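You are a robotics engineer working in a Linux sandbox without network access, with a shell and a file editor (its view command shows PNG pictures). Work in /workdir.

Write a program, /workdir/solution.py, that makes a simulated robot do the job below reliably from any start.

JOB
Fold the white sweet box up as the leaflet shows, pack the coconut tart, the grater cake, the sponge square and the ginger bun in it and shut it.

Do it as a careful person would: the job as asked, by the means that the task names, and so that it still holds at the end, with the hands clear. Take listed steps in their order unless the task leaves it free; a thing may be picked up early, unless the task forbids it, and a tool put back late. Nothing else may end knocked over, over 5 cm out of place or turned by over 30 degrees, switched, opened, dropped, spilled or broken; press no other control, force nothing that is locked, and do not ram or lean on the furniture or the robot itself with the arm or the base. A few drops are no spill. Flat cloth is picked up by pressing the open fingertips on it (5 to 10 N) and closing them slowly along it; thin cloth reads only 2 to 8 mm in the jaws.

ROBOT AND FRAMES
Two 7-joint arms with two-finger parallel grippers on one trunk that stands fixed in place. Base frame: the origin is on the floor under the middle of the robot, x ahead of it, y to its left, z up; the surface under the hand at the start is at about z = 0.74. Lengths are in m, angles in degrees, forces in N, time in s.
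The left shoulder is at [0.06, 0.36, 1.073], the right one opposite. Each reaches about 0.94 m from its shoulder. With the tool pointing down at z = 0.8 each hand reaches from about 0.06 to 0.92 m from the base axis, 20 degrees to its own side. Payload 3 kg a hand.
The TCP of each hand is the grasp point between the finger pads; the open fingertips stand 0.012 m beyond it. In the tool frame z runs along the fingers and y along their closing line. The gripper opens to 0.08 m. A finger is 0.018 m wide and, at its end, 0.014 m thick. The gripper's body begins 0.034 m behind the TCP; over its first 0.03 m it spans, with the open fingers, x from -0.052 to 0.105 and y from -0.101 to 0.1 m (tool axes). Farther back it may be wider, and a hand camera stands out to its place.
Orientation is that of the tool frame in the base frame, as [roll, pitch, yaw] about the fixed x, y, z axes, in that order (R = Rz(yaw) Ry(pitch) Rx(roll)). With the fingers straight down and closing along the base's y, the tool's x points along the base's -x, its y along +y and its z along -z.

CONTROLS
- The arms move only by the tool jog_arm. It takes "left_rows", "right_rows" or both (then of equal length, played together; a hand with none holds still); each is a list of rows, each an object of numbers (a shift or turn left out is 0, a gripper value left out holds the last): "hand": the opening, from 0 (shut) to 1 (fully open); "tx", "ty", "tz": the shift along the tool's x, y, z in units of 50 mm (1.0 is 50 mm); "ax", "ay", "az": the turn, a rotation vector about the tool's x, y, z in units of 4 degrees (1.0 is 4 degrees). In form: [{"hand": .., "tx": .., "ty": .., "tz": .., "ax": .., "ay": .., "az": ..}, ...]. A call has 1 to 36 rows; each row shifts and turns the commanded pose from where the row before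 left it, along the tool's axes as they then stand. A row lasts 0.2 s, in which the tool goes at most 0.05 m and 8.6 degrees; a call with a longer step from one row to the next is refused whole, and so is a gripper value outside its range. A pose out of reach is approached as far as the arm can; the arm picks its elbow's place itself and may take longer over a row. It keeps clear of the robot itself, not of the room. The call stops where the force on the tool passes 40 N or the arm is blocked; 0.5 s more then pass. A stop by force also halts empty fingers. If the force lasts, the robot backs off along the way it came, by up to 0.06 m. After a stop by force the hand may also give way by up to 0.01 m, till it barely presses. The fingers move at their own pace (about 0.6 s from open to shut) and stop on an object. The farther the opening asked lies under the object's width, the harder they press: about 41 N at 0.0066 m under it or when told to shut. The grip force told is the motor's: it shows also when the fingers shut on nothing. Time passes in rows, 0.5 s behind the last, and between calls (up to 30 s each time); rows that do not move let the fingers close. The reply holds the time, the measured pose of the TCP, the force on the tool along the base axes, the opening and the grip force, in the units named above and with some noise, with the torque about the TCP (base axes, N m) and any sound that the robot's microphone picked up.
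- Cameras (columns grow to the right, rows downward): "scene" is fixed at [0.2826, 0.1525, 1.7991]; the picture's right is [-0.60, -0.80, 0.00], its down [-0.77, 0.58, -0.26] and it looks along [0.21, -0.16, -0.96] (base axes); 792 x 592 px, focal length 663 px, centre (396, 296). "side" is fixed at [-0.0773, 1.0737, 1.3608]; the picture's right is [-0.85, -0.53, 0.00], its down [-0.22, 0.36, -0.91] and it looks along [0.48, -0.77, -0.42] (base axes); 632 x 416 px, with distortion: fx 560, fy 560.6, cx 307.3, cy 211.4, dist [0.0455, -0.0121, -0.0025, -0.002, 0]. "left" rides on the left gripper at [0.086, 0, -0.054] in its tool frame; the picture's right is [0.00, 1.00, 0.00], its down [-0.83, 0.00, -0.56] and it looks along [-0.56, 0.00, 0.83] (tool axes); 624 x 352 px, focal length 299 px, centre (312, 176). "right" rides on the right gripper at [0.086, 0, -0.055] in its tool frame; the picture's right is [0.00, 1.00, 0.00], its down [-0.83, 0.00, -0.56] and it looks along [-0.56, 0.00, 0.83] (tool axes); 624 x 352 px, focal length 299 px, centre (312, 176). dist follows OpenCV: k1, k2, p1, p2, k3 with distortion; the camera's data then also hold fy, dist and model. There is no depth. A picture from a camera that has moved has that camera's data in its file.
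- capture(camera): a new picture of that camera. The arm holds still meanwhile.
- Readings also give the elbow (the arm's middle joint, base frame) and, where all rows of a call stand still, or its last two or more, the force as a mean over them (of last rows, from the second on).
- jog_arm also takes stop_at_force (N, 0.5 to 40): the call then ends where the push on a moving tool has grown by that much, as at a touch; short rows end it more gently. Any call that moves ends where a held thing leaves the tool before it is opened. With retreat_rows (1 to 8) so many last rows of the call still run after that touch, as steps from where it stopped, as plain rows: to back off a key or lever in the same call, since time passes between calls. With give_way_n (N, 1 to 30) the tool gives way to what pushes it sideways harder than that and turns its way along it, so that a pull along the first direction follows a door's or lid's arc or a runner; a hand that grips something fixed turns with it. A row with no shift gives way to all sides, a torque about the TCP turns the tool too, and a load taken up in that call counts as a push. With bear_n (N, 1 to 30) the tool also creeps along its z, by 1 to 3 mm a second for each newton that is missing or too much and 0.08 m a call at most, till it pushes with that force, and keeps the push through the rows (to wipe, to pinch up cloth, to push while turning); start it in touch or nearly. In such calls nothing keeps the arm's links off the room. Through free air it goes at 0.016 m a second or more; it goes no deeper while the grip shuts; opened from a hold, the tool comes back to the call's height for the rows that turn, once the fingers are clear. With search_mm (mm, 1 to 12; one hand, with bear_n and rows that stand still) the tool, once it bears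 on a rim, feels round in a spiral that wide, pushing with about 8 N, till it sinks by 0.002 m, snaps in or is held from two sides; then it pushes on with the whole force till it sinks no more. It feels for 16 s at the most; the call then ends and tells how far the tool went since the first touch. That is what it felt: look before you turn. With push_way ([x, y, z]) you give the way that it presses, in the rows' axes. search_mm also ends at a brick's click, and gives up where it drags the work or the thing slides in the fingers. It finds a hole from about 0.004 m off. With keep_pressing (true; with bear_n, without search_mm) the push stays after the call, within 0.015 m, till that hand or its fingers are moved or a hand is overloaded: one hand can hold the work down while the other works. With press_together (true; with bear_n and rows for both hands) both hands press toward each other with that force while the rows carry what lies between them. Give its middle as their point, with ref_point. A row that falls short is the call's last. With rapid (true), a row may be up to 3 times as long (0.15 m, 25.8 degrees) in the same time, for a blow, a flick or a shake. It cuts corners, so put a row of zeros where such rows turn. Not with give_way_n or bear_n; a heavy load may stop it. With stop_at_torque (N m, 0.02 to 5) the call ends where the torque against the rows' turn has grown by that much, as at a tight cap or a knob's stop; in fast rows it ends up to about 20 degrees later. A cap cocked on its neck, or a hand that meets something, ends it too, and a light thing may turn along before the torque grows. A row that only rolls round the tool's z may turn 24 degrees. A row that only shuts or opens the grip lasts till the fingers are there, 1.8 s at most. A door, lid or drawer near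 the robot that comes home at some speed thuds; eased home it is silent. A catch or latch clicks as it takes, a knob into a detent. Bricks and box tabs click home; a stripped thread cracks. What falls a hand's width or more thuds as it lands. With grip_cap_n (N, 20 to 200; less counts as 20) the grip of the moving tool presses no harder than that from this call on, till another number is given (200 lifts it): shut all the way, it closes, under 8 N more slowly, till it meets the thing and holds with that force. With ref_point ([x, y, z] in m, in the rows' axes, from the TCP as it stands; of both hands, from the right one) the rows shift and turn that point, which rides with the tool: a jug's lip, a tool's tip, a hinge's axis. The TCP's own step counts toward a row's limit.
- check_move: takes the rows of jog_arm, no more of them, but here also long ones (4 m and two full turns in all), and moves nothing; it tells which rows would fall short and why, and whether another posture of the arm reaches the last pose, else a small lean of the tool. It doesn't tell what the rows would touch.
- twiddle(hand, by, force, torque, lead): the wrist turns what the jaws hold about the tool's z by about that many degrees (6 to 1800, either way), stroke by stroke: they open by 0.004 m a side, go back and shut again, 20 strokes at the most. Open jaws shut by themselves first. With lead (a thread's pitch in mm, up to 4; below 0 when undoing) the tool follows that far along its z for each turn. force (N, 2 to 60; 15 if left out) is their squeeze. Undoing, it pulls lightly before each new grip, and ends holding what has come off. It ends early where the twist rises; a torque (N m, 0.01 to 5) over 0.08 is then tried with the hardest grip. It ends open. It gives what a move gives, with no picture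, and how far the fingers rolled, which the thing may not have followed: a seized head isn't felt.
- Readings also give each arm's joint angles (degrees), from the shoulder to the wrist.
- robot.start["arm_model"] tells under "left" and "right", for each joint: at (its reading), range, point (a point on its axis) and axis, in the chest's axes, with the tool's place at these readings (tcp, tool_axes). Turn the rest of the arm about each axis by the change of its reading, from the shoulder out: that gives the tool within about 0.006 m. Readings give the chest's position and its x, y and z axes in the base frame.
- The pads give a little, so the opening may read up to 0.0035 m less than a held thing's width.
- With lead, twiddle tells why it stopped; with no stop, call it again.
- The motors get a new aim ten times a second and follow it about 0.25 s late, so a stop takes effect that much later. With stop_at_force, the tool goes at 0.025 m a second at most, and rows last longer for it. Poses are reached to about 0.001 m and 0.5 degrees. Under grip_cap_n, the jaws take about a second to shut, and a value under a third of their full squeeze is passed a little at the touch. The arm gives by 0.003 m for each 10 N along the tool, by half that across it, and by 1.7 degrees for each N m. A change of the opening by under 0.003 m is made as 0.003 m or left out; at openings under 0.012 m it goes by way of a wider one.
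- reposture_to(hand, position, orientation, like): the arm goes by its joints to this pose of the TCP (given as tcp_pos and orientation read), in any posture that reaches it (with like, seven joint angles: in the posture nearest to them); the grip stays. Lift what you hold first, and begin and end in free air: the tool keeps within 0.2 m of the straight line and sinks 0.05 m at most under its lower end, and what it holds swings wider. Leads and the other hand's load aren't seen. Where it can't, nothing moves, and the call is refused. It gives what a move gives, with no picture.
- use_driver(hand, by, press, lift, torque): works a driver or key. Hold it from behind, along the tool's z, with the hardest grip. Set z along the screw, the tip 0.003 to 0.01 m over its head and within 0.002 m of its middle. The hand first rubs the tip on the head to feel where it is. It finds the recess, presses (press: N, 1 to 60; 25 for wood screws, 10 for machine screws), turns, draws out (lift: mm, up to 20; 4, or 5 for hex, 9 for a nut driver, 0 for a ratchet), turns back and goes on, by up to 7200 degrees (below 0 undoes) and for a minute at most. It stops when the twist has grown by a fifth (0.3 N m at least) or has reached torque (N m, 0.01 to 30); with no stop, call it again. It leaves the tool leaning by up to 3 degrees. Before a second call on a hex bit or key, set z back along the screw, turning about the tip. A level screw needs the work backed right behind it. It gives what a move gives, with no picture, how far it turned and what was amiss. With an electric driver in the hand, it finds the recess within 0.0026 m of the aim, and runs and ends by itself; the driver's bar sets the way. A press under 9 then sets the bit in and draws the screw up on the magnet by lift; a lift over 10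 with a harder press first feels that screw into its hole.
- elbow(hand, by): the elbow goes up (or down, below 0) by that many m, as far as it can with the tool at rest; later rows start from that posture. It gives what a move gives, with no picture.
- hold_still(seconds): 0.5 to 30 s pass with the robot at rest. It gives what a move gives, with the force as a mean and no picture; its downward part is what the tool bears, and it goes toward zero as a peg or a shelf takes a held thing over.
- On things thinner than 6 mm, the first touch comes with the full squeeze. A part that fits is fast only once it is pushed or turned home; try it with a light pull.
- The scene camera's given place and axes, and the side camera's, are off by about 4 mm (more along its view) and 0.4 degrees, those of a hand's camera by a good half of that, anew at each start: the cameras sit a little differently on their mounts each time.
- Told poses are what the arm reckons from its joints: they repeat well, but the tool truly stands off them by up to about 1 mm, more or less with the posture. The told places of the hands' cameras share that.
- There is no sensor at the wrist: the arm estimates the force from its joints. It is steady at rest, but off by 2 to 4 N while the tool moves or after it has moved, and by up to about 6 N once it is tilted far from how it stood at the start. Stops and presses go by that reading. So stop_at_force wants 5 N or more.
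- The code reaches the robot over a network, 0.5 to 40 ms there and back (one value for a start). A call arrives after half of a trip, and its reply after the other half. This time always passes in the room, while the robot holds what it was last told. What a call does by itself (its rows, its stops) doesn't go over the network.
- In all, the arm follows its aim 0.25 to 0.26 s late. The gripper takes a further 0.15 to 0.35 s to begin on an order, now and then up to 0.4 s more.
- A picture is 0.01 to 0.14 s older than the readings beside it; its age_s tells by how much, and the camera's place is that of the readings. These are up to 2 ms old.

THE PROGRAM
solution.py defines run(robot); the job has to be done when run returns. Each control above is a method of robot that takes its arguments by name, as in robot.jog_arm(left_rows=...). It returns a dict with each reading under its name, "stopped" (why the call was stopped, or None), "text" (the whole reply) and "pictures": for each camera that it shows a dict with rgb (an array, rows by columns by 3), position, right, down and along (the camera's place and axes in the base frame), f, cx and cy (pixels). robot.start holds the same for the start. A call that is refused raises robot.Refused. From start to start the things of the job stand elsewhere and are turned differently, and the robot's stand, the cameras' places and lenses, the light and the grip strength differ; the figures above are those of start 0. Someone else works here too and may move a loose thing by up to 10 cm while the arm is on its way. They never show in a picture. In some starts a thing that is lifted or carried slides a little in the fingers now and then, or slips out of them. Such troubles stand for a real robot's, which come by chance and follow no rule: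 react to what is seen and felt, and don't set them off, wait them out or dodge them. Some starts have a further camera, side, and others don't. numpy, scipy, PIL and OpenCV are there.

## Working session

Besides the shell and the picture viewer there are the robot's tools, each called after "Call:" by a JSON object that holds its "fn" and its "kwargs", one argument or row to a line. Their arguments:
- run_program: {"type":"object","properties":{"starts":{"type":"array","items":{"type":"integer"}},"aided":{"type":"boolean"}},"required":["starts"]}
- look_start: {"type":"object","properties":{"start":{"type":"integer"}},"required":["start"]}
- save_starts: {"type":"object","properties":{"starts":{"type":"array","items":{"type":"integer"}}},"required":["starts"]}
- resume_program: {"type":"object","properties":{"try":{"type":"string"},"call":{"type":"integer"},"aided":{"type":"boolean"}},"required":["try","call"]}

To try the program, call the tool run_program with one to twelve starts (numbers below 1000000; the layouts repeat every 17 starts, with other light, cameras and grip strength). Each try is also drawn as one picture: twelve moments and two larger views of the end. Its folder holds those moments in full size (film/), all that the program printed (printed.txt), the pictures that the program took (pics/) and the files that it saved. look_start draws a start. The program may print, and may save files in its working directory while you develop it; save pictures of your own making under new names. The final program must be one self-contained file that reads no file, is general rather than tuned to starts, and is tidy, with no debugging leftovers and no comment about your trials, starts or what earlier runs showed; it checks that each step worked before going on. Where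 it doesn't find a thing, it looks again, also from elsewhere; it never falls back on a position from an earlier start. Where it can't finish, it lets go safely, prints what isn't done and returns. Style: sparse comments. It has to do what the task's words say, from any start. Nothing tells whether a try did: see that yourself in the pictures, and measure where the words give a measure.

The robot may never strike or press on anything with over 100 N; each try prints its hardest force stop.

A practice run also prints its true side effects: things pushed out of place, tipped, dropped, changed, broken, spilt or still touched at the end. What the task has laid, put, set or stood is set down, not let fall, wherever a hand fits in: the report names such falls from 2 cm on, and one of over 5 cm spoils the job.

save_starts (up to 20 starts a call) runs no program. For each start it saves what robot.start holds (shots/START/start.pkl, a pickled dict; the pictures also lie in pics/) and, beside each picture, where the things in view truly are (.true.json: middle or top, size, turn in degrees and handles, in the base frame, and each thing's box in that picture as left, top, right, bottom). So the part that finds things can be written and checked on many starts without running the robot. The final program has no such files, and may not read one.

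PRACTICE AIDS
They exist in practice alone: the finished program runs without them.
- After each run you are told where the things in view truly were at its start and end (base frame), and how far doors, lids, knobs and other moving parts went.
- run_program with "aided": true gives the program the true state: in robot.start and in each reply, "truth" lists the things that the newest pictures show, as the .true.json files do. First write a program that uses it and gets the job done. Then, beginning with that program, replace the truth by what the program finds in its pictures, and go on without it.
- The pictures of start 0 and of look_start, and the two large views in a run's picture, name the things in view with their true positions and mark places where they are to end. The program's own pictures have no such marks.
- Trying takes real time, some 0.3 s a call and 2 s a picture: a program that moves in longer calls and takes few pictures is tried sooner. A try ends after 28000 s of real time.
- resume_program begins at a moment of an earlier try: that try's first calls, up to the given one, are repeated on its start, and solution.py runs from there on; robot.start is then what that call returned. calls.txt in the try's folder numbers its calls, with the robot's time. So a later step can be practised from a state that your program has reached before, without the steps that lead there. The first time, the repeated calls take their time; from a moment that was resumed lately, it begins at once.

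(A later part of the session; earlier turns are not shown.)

```bash
cd /workdir && ls src && wc -l src/*.py && cat mk.sh res.sh lg.sh sum.sh && cat src/a_core.py
```

```text
a_core.py
b_box.py
c_sight.py
d_steps.py
dbg.py
e_run.py
off.py
plan_pic.py
sim.py
t_all.py
t_survey.py
t_x.py
vl.py
world.pkl
  436 src/a_core.py
   83 src/b_box.py
  350 src/c_sight.py
  954 src/d_steps.py
   78 src/dbg.py
    4 src/e_run.py
   48 src/off.py
   15 src/plan_pic.py
   37 src/sim.py
   15 src/t_all.py
    9 src/t_survey.py
   11 src/t_x.py
   14 src/vl.py
 2054 total
#!/bin/sh
cd /workdir/src; if [ "$1" = final ]; then cat a_core.py b_box.py c_sight.py d_steps.py e_run.py; else cat a_core.py b_box.py c_sight.py d_steps.py dbg.py $1.py; fi > ../solution.py
#!/bin/sh
# res.sh rundir n [tries]: build a test program that goes on from state<n>.pkl
cd /workdir; ./mk.sh t_all
python - "$@" <<'PY'
import sys,base64
d,n=sys.argv[1:3]; t=sys.argv[3] if len(sys.argv)>3 else 1
open('/workdir/solution.py','a').write(f"\nTRIES={t}\nRESUME=({n},{base64.b64encode(open(f'{d}/state{n}.pkl','rb').read())!r})\n")
PY
#!/bin/sh
cd /workdir; d=$(ls -d runs/* | tail -1); echo $d; cut -c1-${1:-220} $d/log.txt; grep -A12 Traceback $d/printed.txt | tail -12; date +%T
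#!/bin/sh
# sum.sh NNN: short account of a run's starts
cd /workdir; for d in runs/$1_*; do echo "## $d: $(grep -c . $d/log.txt) lines; $(tail -1 $d/log.txt | cut -c1-60)"; grep -E "TROUBLE|FAILED|REFUSED|CHEAT|nudge |carry |STOP [^N]" $d/log.txt | grep -v "left the tool" | cut -c1-${2:-170}; grep -A30 Traceback $d/printed.txt | tail -4; done; date +%T
"""Fold the sweet box, pack the four sweets and shut it.

Lengths are in mm, angles in degrees. Poses are (point, axes) pairs in the work frame: its origin is
on the table under the middle of the box's base, u runs across the blank, v toward the lid.
"""
from contextlib import suppress

import cv2
import numpy as np
from scipy.spatial.transform import Rotation

HANDS = ('left', 'right')
OTHER = {'left': 'right', 'right': 'left'}


class Trouble(Exception):
    """A step did not go as planned."""


def V(*a):
    return np.array(a, float)


def sind(a):
    return np.sin(np.radians(a))


def cosd(a):
    return np.cos(np.radians(a))


def spin(axis, a):
    """The turn about a unit axis, by one angle or by each of many."""
    K, a = np.cross(np.eye(3), axis), np.asarray(a, float)[..., None, None]
    return np.eye(3) + sind(a) * K + (1 - cosd(a)) * (K @ K)


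def Rx(a):
    return spin((1, 0, 0), a)


def Ry(a):
    return spin((0, 1, 0), a)


def Rz(a):
    return spin((0, 0, 1), a)


def span(a, b, step):
    """Even steps from a to b, without a."""
    return np.linspace(a, b, int(np.ceil(abs(b - a) / step)) + 1)[1:]


def tool(yaw, lean=0.0, roll=0.0):
    """Fingers down, closing along yaw + 90; the hand leans toward yaw, then rolls about the fingers."""
    return Rz(yaw) @ Ry(lean) @ np.diag([-1.0, 1.0, -1.0]) @ Rz(roll)


def at(point, offset, R):
    """The pose that puts the tool's point `offset` on `point`."""
    return V(*point) - R @ V(*offset), R


def moved(pose, du=0.0, dv=0.0, dz=0.0):
    return pose[0] + V(du, dv, dz), pose[1]


def about(pose, point, R):
    return V(*point) + R @ (pose[0] - V(*point)), R @ pose[1]


def between(a, b, n):
    turn = Rotation.from_matrix(a[1].T @ b[1]).as_rotvec()
    return [(a[0] + (b[0] - a[0]) * t, a[1] @ Rotation.from_rotvec(turn * t).as_matrix())
            for t in np.arange(1, n + 1) / n]


def pieces(a, b, step, turn):
    angle = np.degrees(Rotation.from_matrix(a[1].T @ b[1]).magnitude())
    return max(1, int(np.ceil(max(np.linalg.norm(b[0] - a[0]) / step, angle / turn) - 1e-6)))


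# ---------------------------------------------------------------- arm model (the left arm mirrors the right)

LINKS = [(0, 0, 0), (0, 0, -90), (0, 316, 90), (82.5, 0, 90), (-82.5, 384, -90), (0, 0, 90), (88, 0, 90)]
SIGN = V(1, 1, 1, -1, 1, -1, 1)
ZERO = V(0, 0, 0, 0, 0, 180, 45)
LOW = V(-164, -99, -164, 6, -164, -33, -209)
HIGH = V(164, 99, 164, 174, 164, 179, 119)
SHOULDER = V(60, -360, 1073)
MIRROR = {'left': V(1, -1, 1), 'right': V(1, 1, 1)}
FLANGE = np.block([[Rz(135), V(0, 0, 207)[:, None]], [V(0, 0, 0, 1)]])
PARK = V(-35, -5, 0, 125, 0, 55, -35)
CAPSULES = [(1, (0, 0, -70), (0, 0, 70), 62), (1, (0, 0, 0), (0, -190, 0), 60), (2, (0, 0, -120), (0, 0, -70), 58),
            (2, (0, 0, -70), (82, 55, 0), 56), (3, (0, 0, -58), (0, 0, 58), 56), (3, (0, 0, 55), (-82, 75, 0), 56),
            (4, (0, 0, -300), (0, 0, -220), 57), (4, (0, 15, -215), (0, 55, -150), 50),
            (4, (0, 70, -150), (0, 90, -20), 34), (4, (0, 45, 0), (0, 82, 0), 50), (5, (0, 0, -10), (0, 0, 15), 50),
            (5, (20, 0, 10), (88, 0, 5), 48), (5, (88, -25, 0), (88, 45, 0), 47), (6, (0, 0, 50), (0, 0, 75), 46),
            (6, (30, 30, 82), (58, 58, 82), 27), (7, (0, -75, -95), (0, 75, -95), 32),
            (7, (0, -78, -58), (0, 78, -58), 26), (7, (88, 0, -55), (30, 0, -88), 20),
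            (7, (-38, 0, -58), (-38, 0, -75), 22), (7, (0, -40, -3), (0, 40, -3), 15)]
BALLS = np.array([(link, *(V(*a) + (V(*b) - a) * t), 1, r) for link, a, b, r in CAPSULES
                  for t in np.linspace(0, 1, int(np.linalg.norm(V(*b) - a) / (0.8 * r)) + 2)])
BALL_LINK, BALL_R = BALLS[:, 0].astype(int), BALLS[:, 5]


def frames(q):
    t = np.radians(q * SIGN + ZERO)
    T = np.eye(4)
    T[:3, 3] = SHOULDER
    out = []
    for i, (a, d, twist) in enumerate(LINKS):
        c, s, ca, sa = np.cos(t[..., i]), np.sin(t[..., i]), cosd(twist), sind(twist)
        o = 0 * c
        A = np.stack([c, -s, o, o + a, s * ca, c * ca, o - sa, o - d * sa,
                      s * sa, c * sa, o + ca, o + d * ca, o, o, o, o + 1], -1)
        T = T @ A.reshape(*c.shape, 4, 4)
        out.append(T)
    return np.stack(out + [T @ FLANGE], -3)


def mirrored(hand, pose):
    m = MIRROR[hand]
    return pose[0] * m, pose[1] * np.outer(m, m)


def tool_pose(hand, q):
    T = frames(q)[7]
    return mirrored(hand, (T[:3, 3], T[:3, :3]))


def follow(hand, q, pose, rounds):
    """Least joint change from each posture in q to the pose, and how far each ends from it."""
    p, R = mirrored(hand, pose)
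    for _ in range(rounds):
        F = frames(q)
        axes, tcp = F[:, :7, :3, 2] * SIGN[:, None], F[:, 7:, :3, 3]
        miss = np.hstack([(p - tcp[:, 0]) / 200,
                          Rotation.from_matrix(R @ F[:, 7, :3, :3].transpose(0, 2, 1)).as_rotvec()])
        J = np.concatenate([np.cross(axes, tcp - F[:, :7, :3, 3]) / 200, axes], 2)
        dq = (J @ np.linalg.solve(J.transpose(0, 2, 1) @ J + 1e-4 * np.eye(6), miss[..., None]))[..., 0]
        dq *= np.minimum(1, 0.4 / (np.abs(dq).max(1, keepdims=True) + 1e-9))
        q = np.clip(q + np.degrees(dq), LOW, HIGH)
    return q, 200 * np.linalg.norm(miss, axis=1)


def balls(hand, q):
    F = frames(np.asarray(q, float))[..., BALL_LINK, :3, :]
    return np.einsum('...ij,...j->...i', F, BALLS[:, 1:5]) * MIRROR[hand]


def arm_gap(A, B):
    """Least distance between two arms, each given by its balls."""
    d = (A * A).sum(-1)[..., :, None] + (B * B).sum(-1)[..., None, :] - 2 * A @ np.swapaxes(B, -1, -2)
    return (np.sqrt(np.maximum(d, 0)) - BALL_R[:, None] - BALL_R).min((-1, -2))


def block_gap(P, blocks):
    """Distance from each point to the nearest of some blocks (centre, axes, half sizes)."""
    gap = np.full(P.shape[:-1], 1e3)
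    for centre, axes, half in blocks:
        d = np.abs((P - centre) @ axes) - half
        gap = np.minimum(gap, np.linalg.norm(np.maximum(d, 0), axis=-1) + np.minimum(d.max(-1), 0))
    return gap


def solid_gap(P, blocks):
    """Least distance from an arm to some blocks and to the robot's columns."""
    foot = np.stack([P[..., 0] - SHOULDER[0], np.abs(P[..., 1]) + SHOULDER[1],
                     np.maximum(P[..., 2] - SHOULDER[2], 0)], -1)
    column = np.where(BALL_LINK >= 4, np.linalg.norm(foot, axis=-1) - 145, 1e3)
    return (np.minimum(column, block_gap(P, blocks)) - BALL_R).min(-1)


class Plan:
    """One way for a hand to go through a list of poses; room is the least margin on the way."""

    def __init__(self, hand, key, poses, path, body, room, cost):
        self.hand, self.key, self.poses, self.path, self.body = hand, key, poses, path, body
        self.room, self.cost = room, cost


class Arms:
    """Moves the two arms in the work frame."""

    def __init__(self, robot):
        self.robot, self.last = robot, robot.start
        self.table, self.spot = 740.0, V(0, 0, 0)
        self.things, self.clicks = {}, 0
        self.barred = {h: [] for h in HANDS}
        self.aim = {h: self.measured(h) for h in HANDS}

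    @property
    def origin(self):
        return V(*self.spot[:2], self.table)

    @property
    def axes(self):
        return Rz(self.spot[2])

    def blocks(self, but=()):
        """What stands on the table."""
        return [block for name, block in self.things.items() if name not in but]

    def measured(self, hand):
        axes = Rotation.from_euler('xyz', self.last[hand + '_orientation'], degrees=True).as_matrix()
        return 1000 * V(*self.last[hand + '_tcp_pos']), axes

    def joints(self, hand):
        return V(*self.last[hand + '_joint angles'])

    def width(self, hand):
        return 1000 * self.last[hand + '_width']

    def force(self, hand):
        return self.axes.T @ V(*self.last[hand + '_ft_force'])

    def world(self, pose):
        return self.origin + self.axes @ pose[0], self.axes @ pose[1]

    def local(self, pose):
        return self.axes.T @ (pose[0] - self.origin), self.axes.T @ pose[1]

    def pose(self, hand):
        return self.local(self.aim[hand])

    def lag(self, hand):
        """How far the tool is pushed off its aim."""
        return self.axes.T @ (self.measured(hand)[0] - self.aim[hand][0])

    def call(self, name, **arguments):
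        try:
            reply = getattr(self.robot, name)(**arguments)
        except self.robot.Refused as refusal:
            raise Trouble(f'{name} was refused: {refusal}') from None
        self.last = {**self.last, **reply}
        self.clicks += sum(line.count('click') for line in reply['text'].splitlines() if line.startswith('heard'))
        return reply

    def wait(self, seconds):
        self.call('hold_still', seconds=seconds)

    def move(self, ways, step=40, turn=7, widths=None, **options):
        """Take each hand through its list of poses, in straight pieces."""
        ways = {h: [self.aim[h]] + [self.world(p) for p in way] for h, way in ways.items()}
        path = []
        for i in range(1, max(map(len, ways.values()))):
            legs = [(way[min(i - 1, len(way) - 1)], way[min(i, len(way) - 1)]) for way in ways.values()]
            n = max(pieces(*leg, step, turn) for leg in legs)
            path += [dict(zip(ways, poses)) for poses in zip(*[between(*leg, n) for leg in legs])]
        for _ in range(3):
            fault = None
            while path and not fault:
                fault = self.jog(path[:36], widths or {}, options)
                path = path if fault else path[36:]
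            if not fault or 'left the tool' not in fault:
                break
            path = self.remainder(path)
        if fault and 'stop_at_force' not in options:
            raise Trouble(fault)
        return fault

    def remainder(self, path):
        """What is left of a path from where the hands have stopped."""
        left = [sum(pieces(self.aim[h], pose, 0.1, 0.1) for h, pose in poses.items()) for poses in path[:36]]
        return path[min(int(np.argmin(left)) + 1, len(path) - 1):]

    def jog(self, path, widths, options):
        rows = {h + '_rows': [] for h in path[0]}
        for poses in path:
            for h, (p, R) in poses.items():
                p0, R0 = self.aim[h]
                row = np.r_[R0.T @ (p - p0) / 50, Rotation.from_matrix(R0.T @ R).as_rotvec(degrees=True) / 4]
                row = dict(zip(('tx', 'ty', 'tz', 'ax', 'ay', 'az'), map(float, row)))
                rows[h + '_rows'].append({**row, 'hand': float(widths[h]) / 80} if h in widths else row)
                self.aim[h] = p, R
        try:
            reply = self.call('jog_arm', **rows, **options)
            fault = reply['stopped'] or ('out of reach' in reply['text'] and 'a pose was out of reach')
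        except Trouble as trouble:
            fault = str(trouble)
        if fault:
            self.aim.update({h: self.measured(h) for h in path[0]})
        return fault

    def go(self, hand, *poses, width=None, **options):
        return self.move({hand: poses}, widths=None if width is None else {hand: width}, **options)

    def shift(self, hand, du=0.0, dv=0.0, dz=0.0, **options):
        return self.go(hand, moved(self.pose(hand), du, dv, dz), **options)

    def grip(self, hand, width, **options):
        return self.go(hand, self.pose(hand), width=width, **options)

    def plans(self, hand, variants, near=()):
        """All workable postures for each variant, a list of poses under some key; earlier ones are preferred."""
        found, blocks = [], self.blocks(but=('tray', 'lid', *near))
        for rank, (key, poses) in enumerate(variants.items()):
            way = [self.world(p) for p in poses]
            x, y, _ = way[0][0] * MIRROR[hand] - SHOULDER
            seeds = [(np.degrees(np.arctan2(y, x)) - 0.7 * swivel, 35, swivel, 100, 0, 50, roll)
                     for swivel in (-75, -50, -25, 0, 25, 50, 75) for roll in (-160, -45, 70)]
            q, miss = follow(hand, np.vstack([seeds, self.joints(hand)]), way[0], 22)
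            q = q[miss < 1]
            for posture in self.barred[hand]:
                q = q[np.abs(q - posture).max(1) > 15]
            q = q[np.unique(np.round(q / 8), axis=0, return_index=True)[1]]
            if not len(q):
                continue
            path, worst = [q], np.zeros(len(q))
            for a, b in zip(way, way[1:]):
                for pose in between(a, b, pieces(a, b, 70, 20)):
                    q, miss = follow(hand, q, pose, 4)
                    path.append(q)
                    worst = np.maximum(worst, miss)
            path = np.stack(path, 1)
            body = balls(hand, path)
            slack = np.minimum(np.minimum(path - LOW, HIGH - path).min(-1), path[..., 3] - 28)
            low = (body[..., 2] - BALL_R)[..., BALL_LINK < 7].min(-1) - self.table - 50
            room = np.minimum.reduce([4 * (slack - 2), low, 2 * solid_gap(body, blocks)]).min(1)
            change = np.abs(path[:, 0] - self.joints(hand)) @ V(1, 1, 1, 1, 1, 1, 0.4)
            cost = min(2, 12 / len(variants)) * rank + 0.03 * change + 0.04 * np.abs(path[:, 0, [2, 4]]).sum(1)
            found += [Plan(hand, key, poses, *f) for f, w in zip(zip(path, body, room, cost), worst) if w < 1]
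        return sorted((p for p in found if p.room > 0), key=lambda p: -self.merit(p.room, p.cost))

    @staticmethod
    def merit(room, cost):
        return min(room, 40) - cost

    def choose(self, variants, hands=HANDS, busy=False, near=()):
        """The best plan for a job of one hand; with busy, the other hand has to stay where it is."""
        found = []
        for hand in hands:
            there = balls(OTHER[hand], self.joints(OTHER[hand]) if busy else PARK)
            for plan in self.plans(hand, variants, near):
                plan.room = min(plan.room, arm_gap(plan.body, there).min() - 10)
                found += [plan] * int(plan.room > 0)
        if not found:
            raise Trouble('no posture reaches the work')
        return max(found, key=lambda p: self.merit(p.room, p.cost))

    def choose_pair(self, hand, own, *others, together=False):
        """The best plans for one hand that holds the work and for each job of the other hand meanwhile."""
        holds = self.plans(hand, own)
        jobs = [self.plans(OTHER[hand], variants) for variants in others if holds]
        best, top = None, -np.inf
        for hold in holds:
            if self.merit(hold.room, hold.cost) <= top:
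                break
            works = [self.partner(hold, plans, together) for plans in jobs]
            room = min([hold.room] + [room for room, _ in works])
            merit = self.merit(room, hold.cost + np.mean([work.cost for _, work in works])) if room > 0 else -np.inf
            if merit > top:
                best, top = (room, [hold] + [work for _, work in works]), merit
        if best is None:
            raise Trouble('no two postures reach the work together')
        for plan in best[1]:
            plan.room = best[0]
        return best[1]

    def partner(self, hold, plans, together):
        """Which of the plans goes best with the other hand's, and the room that they leave."""
        def moments(plan):
            return plan.body[np.linspace(0, len(plan.body) - 1, 5).round().astype(int)]

        best, top = (0, None), -np.inf
        for plan in plans:
            if self.merit(plan.room, plan.cost) <= top:
                break
            gap = arm_gap(moments(plan), moments(hold)) if together else arm_gap(plan.body, hold.body[-1])
            room = min(plan.room, gap.min() - 10)
            if room > 0 and self.merit(room, plan.cost) > top:
                best, top = (room, plan), self.merit(room, plan.cost)
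        return best

    def route(self, hand, goal):
        """Postures to pass on the way to goal, and the least clearance."""
        start, other = self.joints(hand), balls(OTHER[hand], self.joints(OTHER[hand]))
        t = np.linspace(0, 1, 13)[:, None]

        def offset(q, dy, dz):
            p, R = tool_pose(hand, q)
            return follow(hand, q[None], (p + V(0, -dy, dz) * MIRROR[hand], R), 8)[0][0]

        def clearance(way):
            P = balls(hand, np.vstack([a + (b - a) * t for a, b in zip(way, way[1:])]))
            gaps = arm_gap(P, other) - 10, solid_gap(P, self.blocks())
            return min(g.min() + max(0, 25 - min(g[0], g[-1])) for g in gaps)

        ways = [[], [offset((start + goal) / 2, 0, 100)], [offset(start, 0, 120), offset(goal, 0, 120)],
                [offset(start, 150, 30), offset(goal, 150, 30)], [PARK],
                [offset(start, 0, 150), PARK, offset(goal, 0, 150)], [offset(start, 150, 80), PARK, offset(goal, 150, 80)]]
        rated = [(way + [goal], clearance([start] + way + [goal])) for way in ways]
        return max(rated, key=lambda r: min(r[1], 20) - len(r[0]))

    def travel(self, hand, goal, pose=None):
        """Go through free air to a posture, and to the pose that goes with it."""
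        way, clearance = self.route(hand, goal)
        if clearance < 0:
            raise Trouble('no clear way for the arm')
        for q in way:
            start = self.joints(hand)
            n = int(np.abs((q - start) * V(1, 1, 1, 1, 1, 1, 0.3)).max() // 70) + 1
            for k in range(1, n + 1):
                like = start + (q - start) * k / n
                p, R = self.world(pose) if pose and q is goal and k == n else tool_pose(hand, like)
                try:
                    reply = self.call('reposture_to', hand=hand, position=(p / 1000).tolist(), like=like.tolist(),
                                      orientation=Rotation.from_matrix(R).as_euler('xyz', degrees=True).tolist())
                finally:
                    self.aim[hand] = self.measured(hand)
                if reply['stopped']:
                    raise Trouble(reply['stopped'])
                self.aim[hand] = p, R

    def park(self, hand):
        if np.abs(self.joints(hand) - PARK).max() > 5:
            self.travel(hand, PARK)

    def park_both(self):
        for hand in sorted(HANDS, key=lambda hand: -self.route(hand, PARK)[1]):
            self.park(hand)

    def start(self, plan, busy=False):
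        """Bring the hand to the plan's first pose, with the other hand out of its way unless that is busy."""
        other = OTHER[plan.hand]
        if not busy and (arm_gap(plan.body, balls(other, self.joints(other))).min() < 60
                         or self.route(plan.hand, plan.path[0])[1] < 20):
            self.park(other)
        try:
            self.travel(plan.hand, plan.path[0], plan.poses[0])
        except Trouble:
            self.barred[plan.hand].append(plan.path[0])
            raise
        return plan.hand
```

```bash
cd /workdir && cat src/b_box.py src/dbg.py src/t_all.py src/e_run.py
```

```text
# ---------------------------------------------------------------- the blank

def both(half):
    """An outline that is the same on either side of the v axis."""
    return half + [(-u, v) for u, v in half[::-1]]


WING = [(77, 142), (85, 144.5), (92, 149.5), (100, 157.5), (110, 172.5), (117.3, 187.5), (117.3, 276), (77, 291.5)]
TAB = [(28, -188), (29, -190.7), (59, -190.7), (60, -188)]
# name: (parent, a point of its crease, the way it runs from there, outline on the flat blank)
PANELS = {'base': (None, None, None, both([(81.5, -86.5), (81.5, 86.5)])),
          'front': ('base', (0, -86.5), -90, both([(82, -135.5), (82, -86.5)])),
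          'top': ('front', (0, -135.5), -90, both([(78, -141.5), (78, -135.5)])),
          'inner': ('top', (0, -141.5), -90, both(TAB + [(75, -188), (78, -141.5)])),
          'back': ('base', (0, 86.5), 90, both([(81, 86.5), (81, 135.5)])),
          'lid': ('back', (0, 135.5), 90, both([(77, 135.5), (77, 298)])),
          'flap': ('lid', (0, 298), 90, both([(72, 298), (60, 338)]))}
SIDES = {1: 'far', -1: 'near'}
ENDS = {1: 'back', -1: 'front'}
PANELS.update({
    f'{side} {part}': (parent, (s * point[0], point[1]), way, [(s * u, v) for u, v in outline])
    for s, side in SIDES.items() for part, parent, point, way, outline in (
        ('side', 'base', (81.5, 0), 90 - 90 * s, [(81.5, -83), (130, -83), (130, 84), (81.5, 84)]),
        ('back ear', side + ' side', (0, 84), 90, [(84, 84), (128, 84), (128, 120), (118, 140), (84, 140)]),
        ('front ear', side + ' side', (0, -83), -90, [(84, -142), (118, -142), (128, -122), (128, -83), (84, -83)]),
        ('wing', 'lid', (77, 0), 90 - 90 * s, WING))})
CREASES = list(PANELS)[1:]
LEAST = V(*[-25 if 'ear' in name.split() else 0 for name in CREASES])
LID = ('back', 'lid', 'flap', 'far wing', 'near wing')
SLABS = {name: np.array([(u, v, z) for z in (0, 3) for u, v in panel[3]], float) for name, panel in PANELS.items()}


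def folded(name, angles):
    """The transform that takes a panel from its place on the flat blank to its place at these crease angles."""
    parent, point, way, _ = PANELS[name]
    if parent is None:
        return np.eye(4)
    return folded(parent, angles) @ hinge(V(*point, 1.5), spin((sind(way), -cosd(way), 0), angles.get(name, 0)))


def hinge(point, R):
    T = np.zeros(R.shape[:-2] + (4, 4))
    T[..., :3, :3], T[..., :3, 3], T[..., 3, 3] = R, point - R @ point, 1
    return T


def riding(name, angles, pose):
    """Where a pose that is given on the flat blank ends up when it rides on a panel."""
    T = folded(name, angles)
    return T[:3, 3] + T[:3, :3] @ pose[0], T[:3, :3] @ pose[1]


def spot_on(name, angles, u, v, z):
    return riding(name, angles, (V(u, v, z), np.eye(3)))[0]


def corners(angles):
    """The corners of each panel in the work frame."""
    return {name: SLABS[name] @ T[:3, :3].T + T[:3, 3] for name in PANELS for T in [folded(name, angles)]}


def rim_points():
    """Points along the edges of both faces of each panel, with what tells the edge's outward side."""
    rows = []
    for k, (name, panel) in enumerate(PANELS.items()):
        outline = np.array(panel[3], float)
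        for a, b in zip(outline, np.roll(outline, -1, 0)):
            n = int(np.linalg.norm(b - a) / 7)
            for t in (np.arange(n) + 0.5) / max(n, 1):
                p = a + (b - a) * t
                rows += [(k, [(*p, z, 1), (*(p + (b - a) / n / 4), z, 1), (*p, 3 - z, 1), (*outline.mean(0), 1.5, 1)])
                         for z in (0, 3)]
    return np.array([k for k, _ in rows]), np.array([points for _, points in rows])


RIM_PANEL, RIM = rim_points()


def astride(u, v, way, roll):
    """On the flat blank: the jaws on the card's faces with their tips at (u, v), reaching in from `way`."""
    return at((u, v, 1.5), (0, 0, 12), tool(way, 90, roll))

import pickle,time,copy
np.set_printoptions(suppress=True, precision=1, linewidth=200)
LOG=open('log.txt','w')
def log(*a): print(*a,file=LOG,flush=True)
SHORT={'right side':'RS','left side':'LS','right back ear':'RB','left back ear':'LB','right front ear':'RF','left front ear':'LF','front wall':'FW','wall top':'WT','inner wall':'IW','back wall':'BW','lid':'LID','lid flap':'FL','right lid wing':'RW','left lid wing':'LW'}
MINE={'far side':'RS','near side':'LS','far back ear':'RB','near back ear':'LB','far front ear':'RF','near front ear':'LF','front':'FW','top':'WT','inner':'IW','back':'BW','lid':'LID','flap':'FL','far wing':'RW','near wing':'LW'}
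KEEP=('spot','angles','doubt','fix','things','top','sweets','table','done','packed','holder','clicks','grasp')
CHEAT=False
class Debug:
    truth={}; seen=set(); n=0; pics=0
    def note(s,rep):
        if rep.get('truth'):
            s.seen=set()
            for t in rep['truth']: s.truth[t['name']]=t; s.seen.add(t['name'])
    def call(s,name,**kw):
        try: rep=super().call(name,**kw)
        except Trouble as t: s.n+=1; log(s.n,'REFUSED',t); raise
        s.n+=1; s.note(rep)
        extra=[l for l in rep['text'].split('\n') if l.strip() and not l.startswith(('t:','left_','right_','chest','stopped','left joints','right joints','picture','stops so far'))]
        if name=='capture': extra=[]; s.rep=rep; s.pics+=1
        if extra or rep['stopped']: log(s.n,name,'TEXT',extra,'STOP',rep['stopped'])
        if name=='reposture_to':
            d=np.abs(s.joints(kw['hand'])-kw['like']).max()
            if d>8: log(s.n,'repost',kw['hand'],s.joints(kw['hand']),V(*kw['like']))
        return rep
    def state(s): return copy.deepcopy({k:getattr(s,k) for k in KEEP if hasattr(s,k)})
    def view(s,camera):
        v=super().view(camera); v.n=s.n
        pic=dict(s.rep['pictures'][camera]); pic['rgb']=cv2.imencode('.png',pic['rgb'])[1]
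        pickle.dump(({k:x for k,x in s.last.items() if k not in ('pictures','text','truth')},camera,pic),open(f'v{s.n}.pkl','wb'))
        return v
    def true_angles(s): return {m:s.truth[k]['now'] for m,c in MINE.items() for k in ['white sweet box '+{v:k for k,v in SHORT.items()}[c]] if k in s.seen}
    def true_frame(s):
        B=s.truth['white sweet box']; x,y=np.array(B['centre'][:2])*1000; yaw=B['yaw']; ys=[]
        for a,b_,off in (('left side','right side',0),('front wall','back wall',-90)):
            a,b_='white sweet box '+a,'white sweet box '+b_
            if a in s.seen and b_ in s.seen:
                d=np.array(s.truth[b_]['pivot'])-s.truth[a]['pivot']; ys.append(np.degrees(np.arctan2(d[1],d[0]))+off)
        return V(x,y,np.mean([yaw]+[q for q in ys if abs(q-yaw)<1]))
    def fit(s,views,*a,**k):
        s.used=views; s.share=super().fit(views,*a,**k); return s.share
    def errs(s,loose=()):
        T=s.true_angles()
        e='' if 'white sweet box' not in s.seen else s.spot-s.true_frame()
        return f"sh{s.share:.2f} {s.spot.round()} err{e} "+' '.join(f"{MINE[c]}={a:.0f}"+(f"({T[c]:.0f})" if c in T else '')+(f"~{s.spread[c]:.1f}" if c in loose else '') for c,a in s.angles.items() if c in loose or abs(a-T.get(c,a))>4)
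    def look(s,*hands,loose=(),views=None):
        st=s.state(); t=time.process_time(); views=views or s.views(*hands)
        pickle.dump((st,[v.n for v in views],loose,s.true_angles(),s.true_frame() if 'white sweet box' in s.seen else None),open(f'look{s.n}.pkl','wb'))
        try: d=super().look(*hands,loose=loose,views=views)
        except Trouble:
            log(s.n,'LOOK FAILED',s.errs(loose)); d=0
            if not CHEAT: raise
        log(s.n,'look',''.join(v.camera[0] for v in views),'d%.0f'%d,s.errs(loose),'%.1fs'%(time.process_time()-t))
        if CHEAT:
            for k,a in s.true_angles().items():
                if abs(a-s.angles[k])>9: log('  CHEAT',k); s.angles[k]=a
            if 'white sweet box' in s.seen and np.abs((s.spot-s.true_frame())*(1,1,2)).max()>4: log('  CHEAT spot'); s.spot=s.true_frame(); d=0
        return d
    def st(s,tag,*hs):
        B=s.truth.get('white sweet box')
        bx='' if B is None else f"box{s.axes.T@(np.array(B['centre'])*1000-s.origin)} {B['yaw']-s.spot[2]:.0f} t{B['tilt']}"
        log(s.n,tag,*[f"{h[0]}{s.local(s.measured(h))[0].round()} e{s.lag(h)} w{s.width(h):.1f}/{s.last[h+'_grip_force']:.0f}" for h in hs],' '.join(f"{SHORT[k[16:]]}{'' if k in s.seen else '?'}={t['now']:.0f}" for k,t in s.truth.items() if 'now' in t and abs(t['now'])>1.4),bx)
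    def hold_down(s,*a,**k):
        if not s.holder: super().hold_down(*a,**k)
    def cap(s,c): return s.call('capture',camera=c)['pictures'][c]
    def start(s,plan,busy=False):
        log(s.n,'plan',plan.hand[0],plan.key,'room %.0f'%plan.room)
        return super().start(plan,busy)
    def sweet_error(s,name):
        p,y=s.sweets[name]; T=s.truth.get(name)
        return (name,s.local((p,np.eye(3)))[0])+((p[:2]-1000*V(*T['centre'][:2]),round((y-T['yaw']+45)%90-45),T['centre'][2],T.get('tilt')) if name in s.seen else ())
    def once(s,step,*args):
        pickle.dump((s.state(),s.aim,{k:x for k,x in s.last.items() if k not in ('pictures','text','truth')}),open(f'state{s.n}.pkl','wb')); super().once(step,*args)
    def make_room(s,*a):
        if s.holder: return
        t=time.process_time(); super().make_room(*a); log(s.n,'make_room',a[1],'%.1fs'%(time.process_time()-t))
class Bot(Debug,Job): pass
TRIES=1
RESUME=None
def run(robot):
    b=Bot(robot); b.note(robot.start)
    if RESUME:
        import base64
        n,blob=RESUME; st,aim,*_=pickle.loads(base64.b64decode(blob)); b.n=n
        for k,v in st.items(): setattr(b,k,v)
        if b.holder:
            h=b.holder; p,R=b.aim[h]; b.aim[h]=aim[h]
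        prep(b)
    if TRIES==1: b.withdraw=lambda: None
    b.work()
    log('END t=%.0f pics %d'%(b.last['t'],b.pics))
def prep(b): pass


def run(robot):
    Job(robot).work()
```

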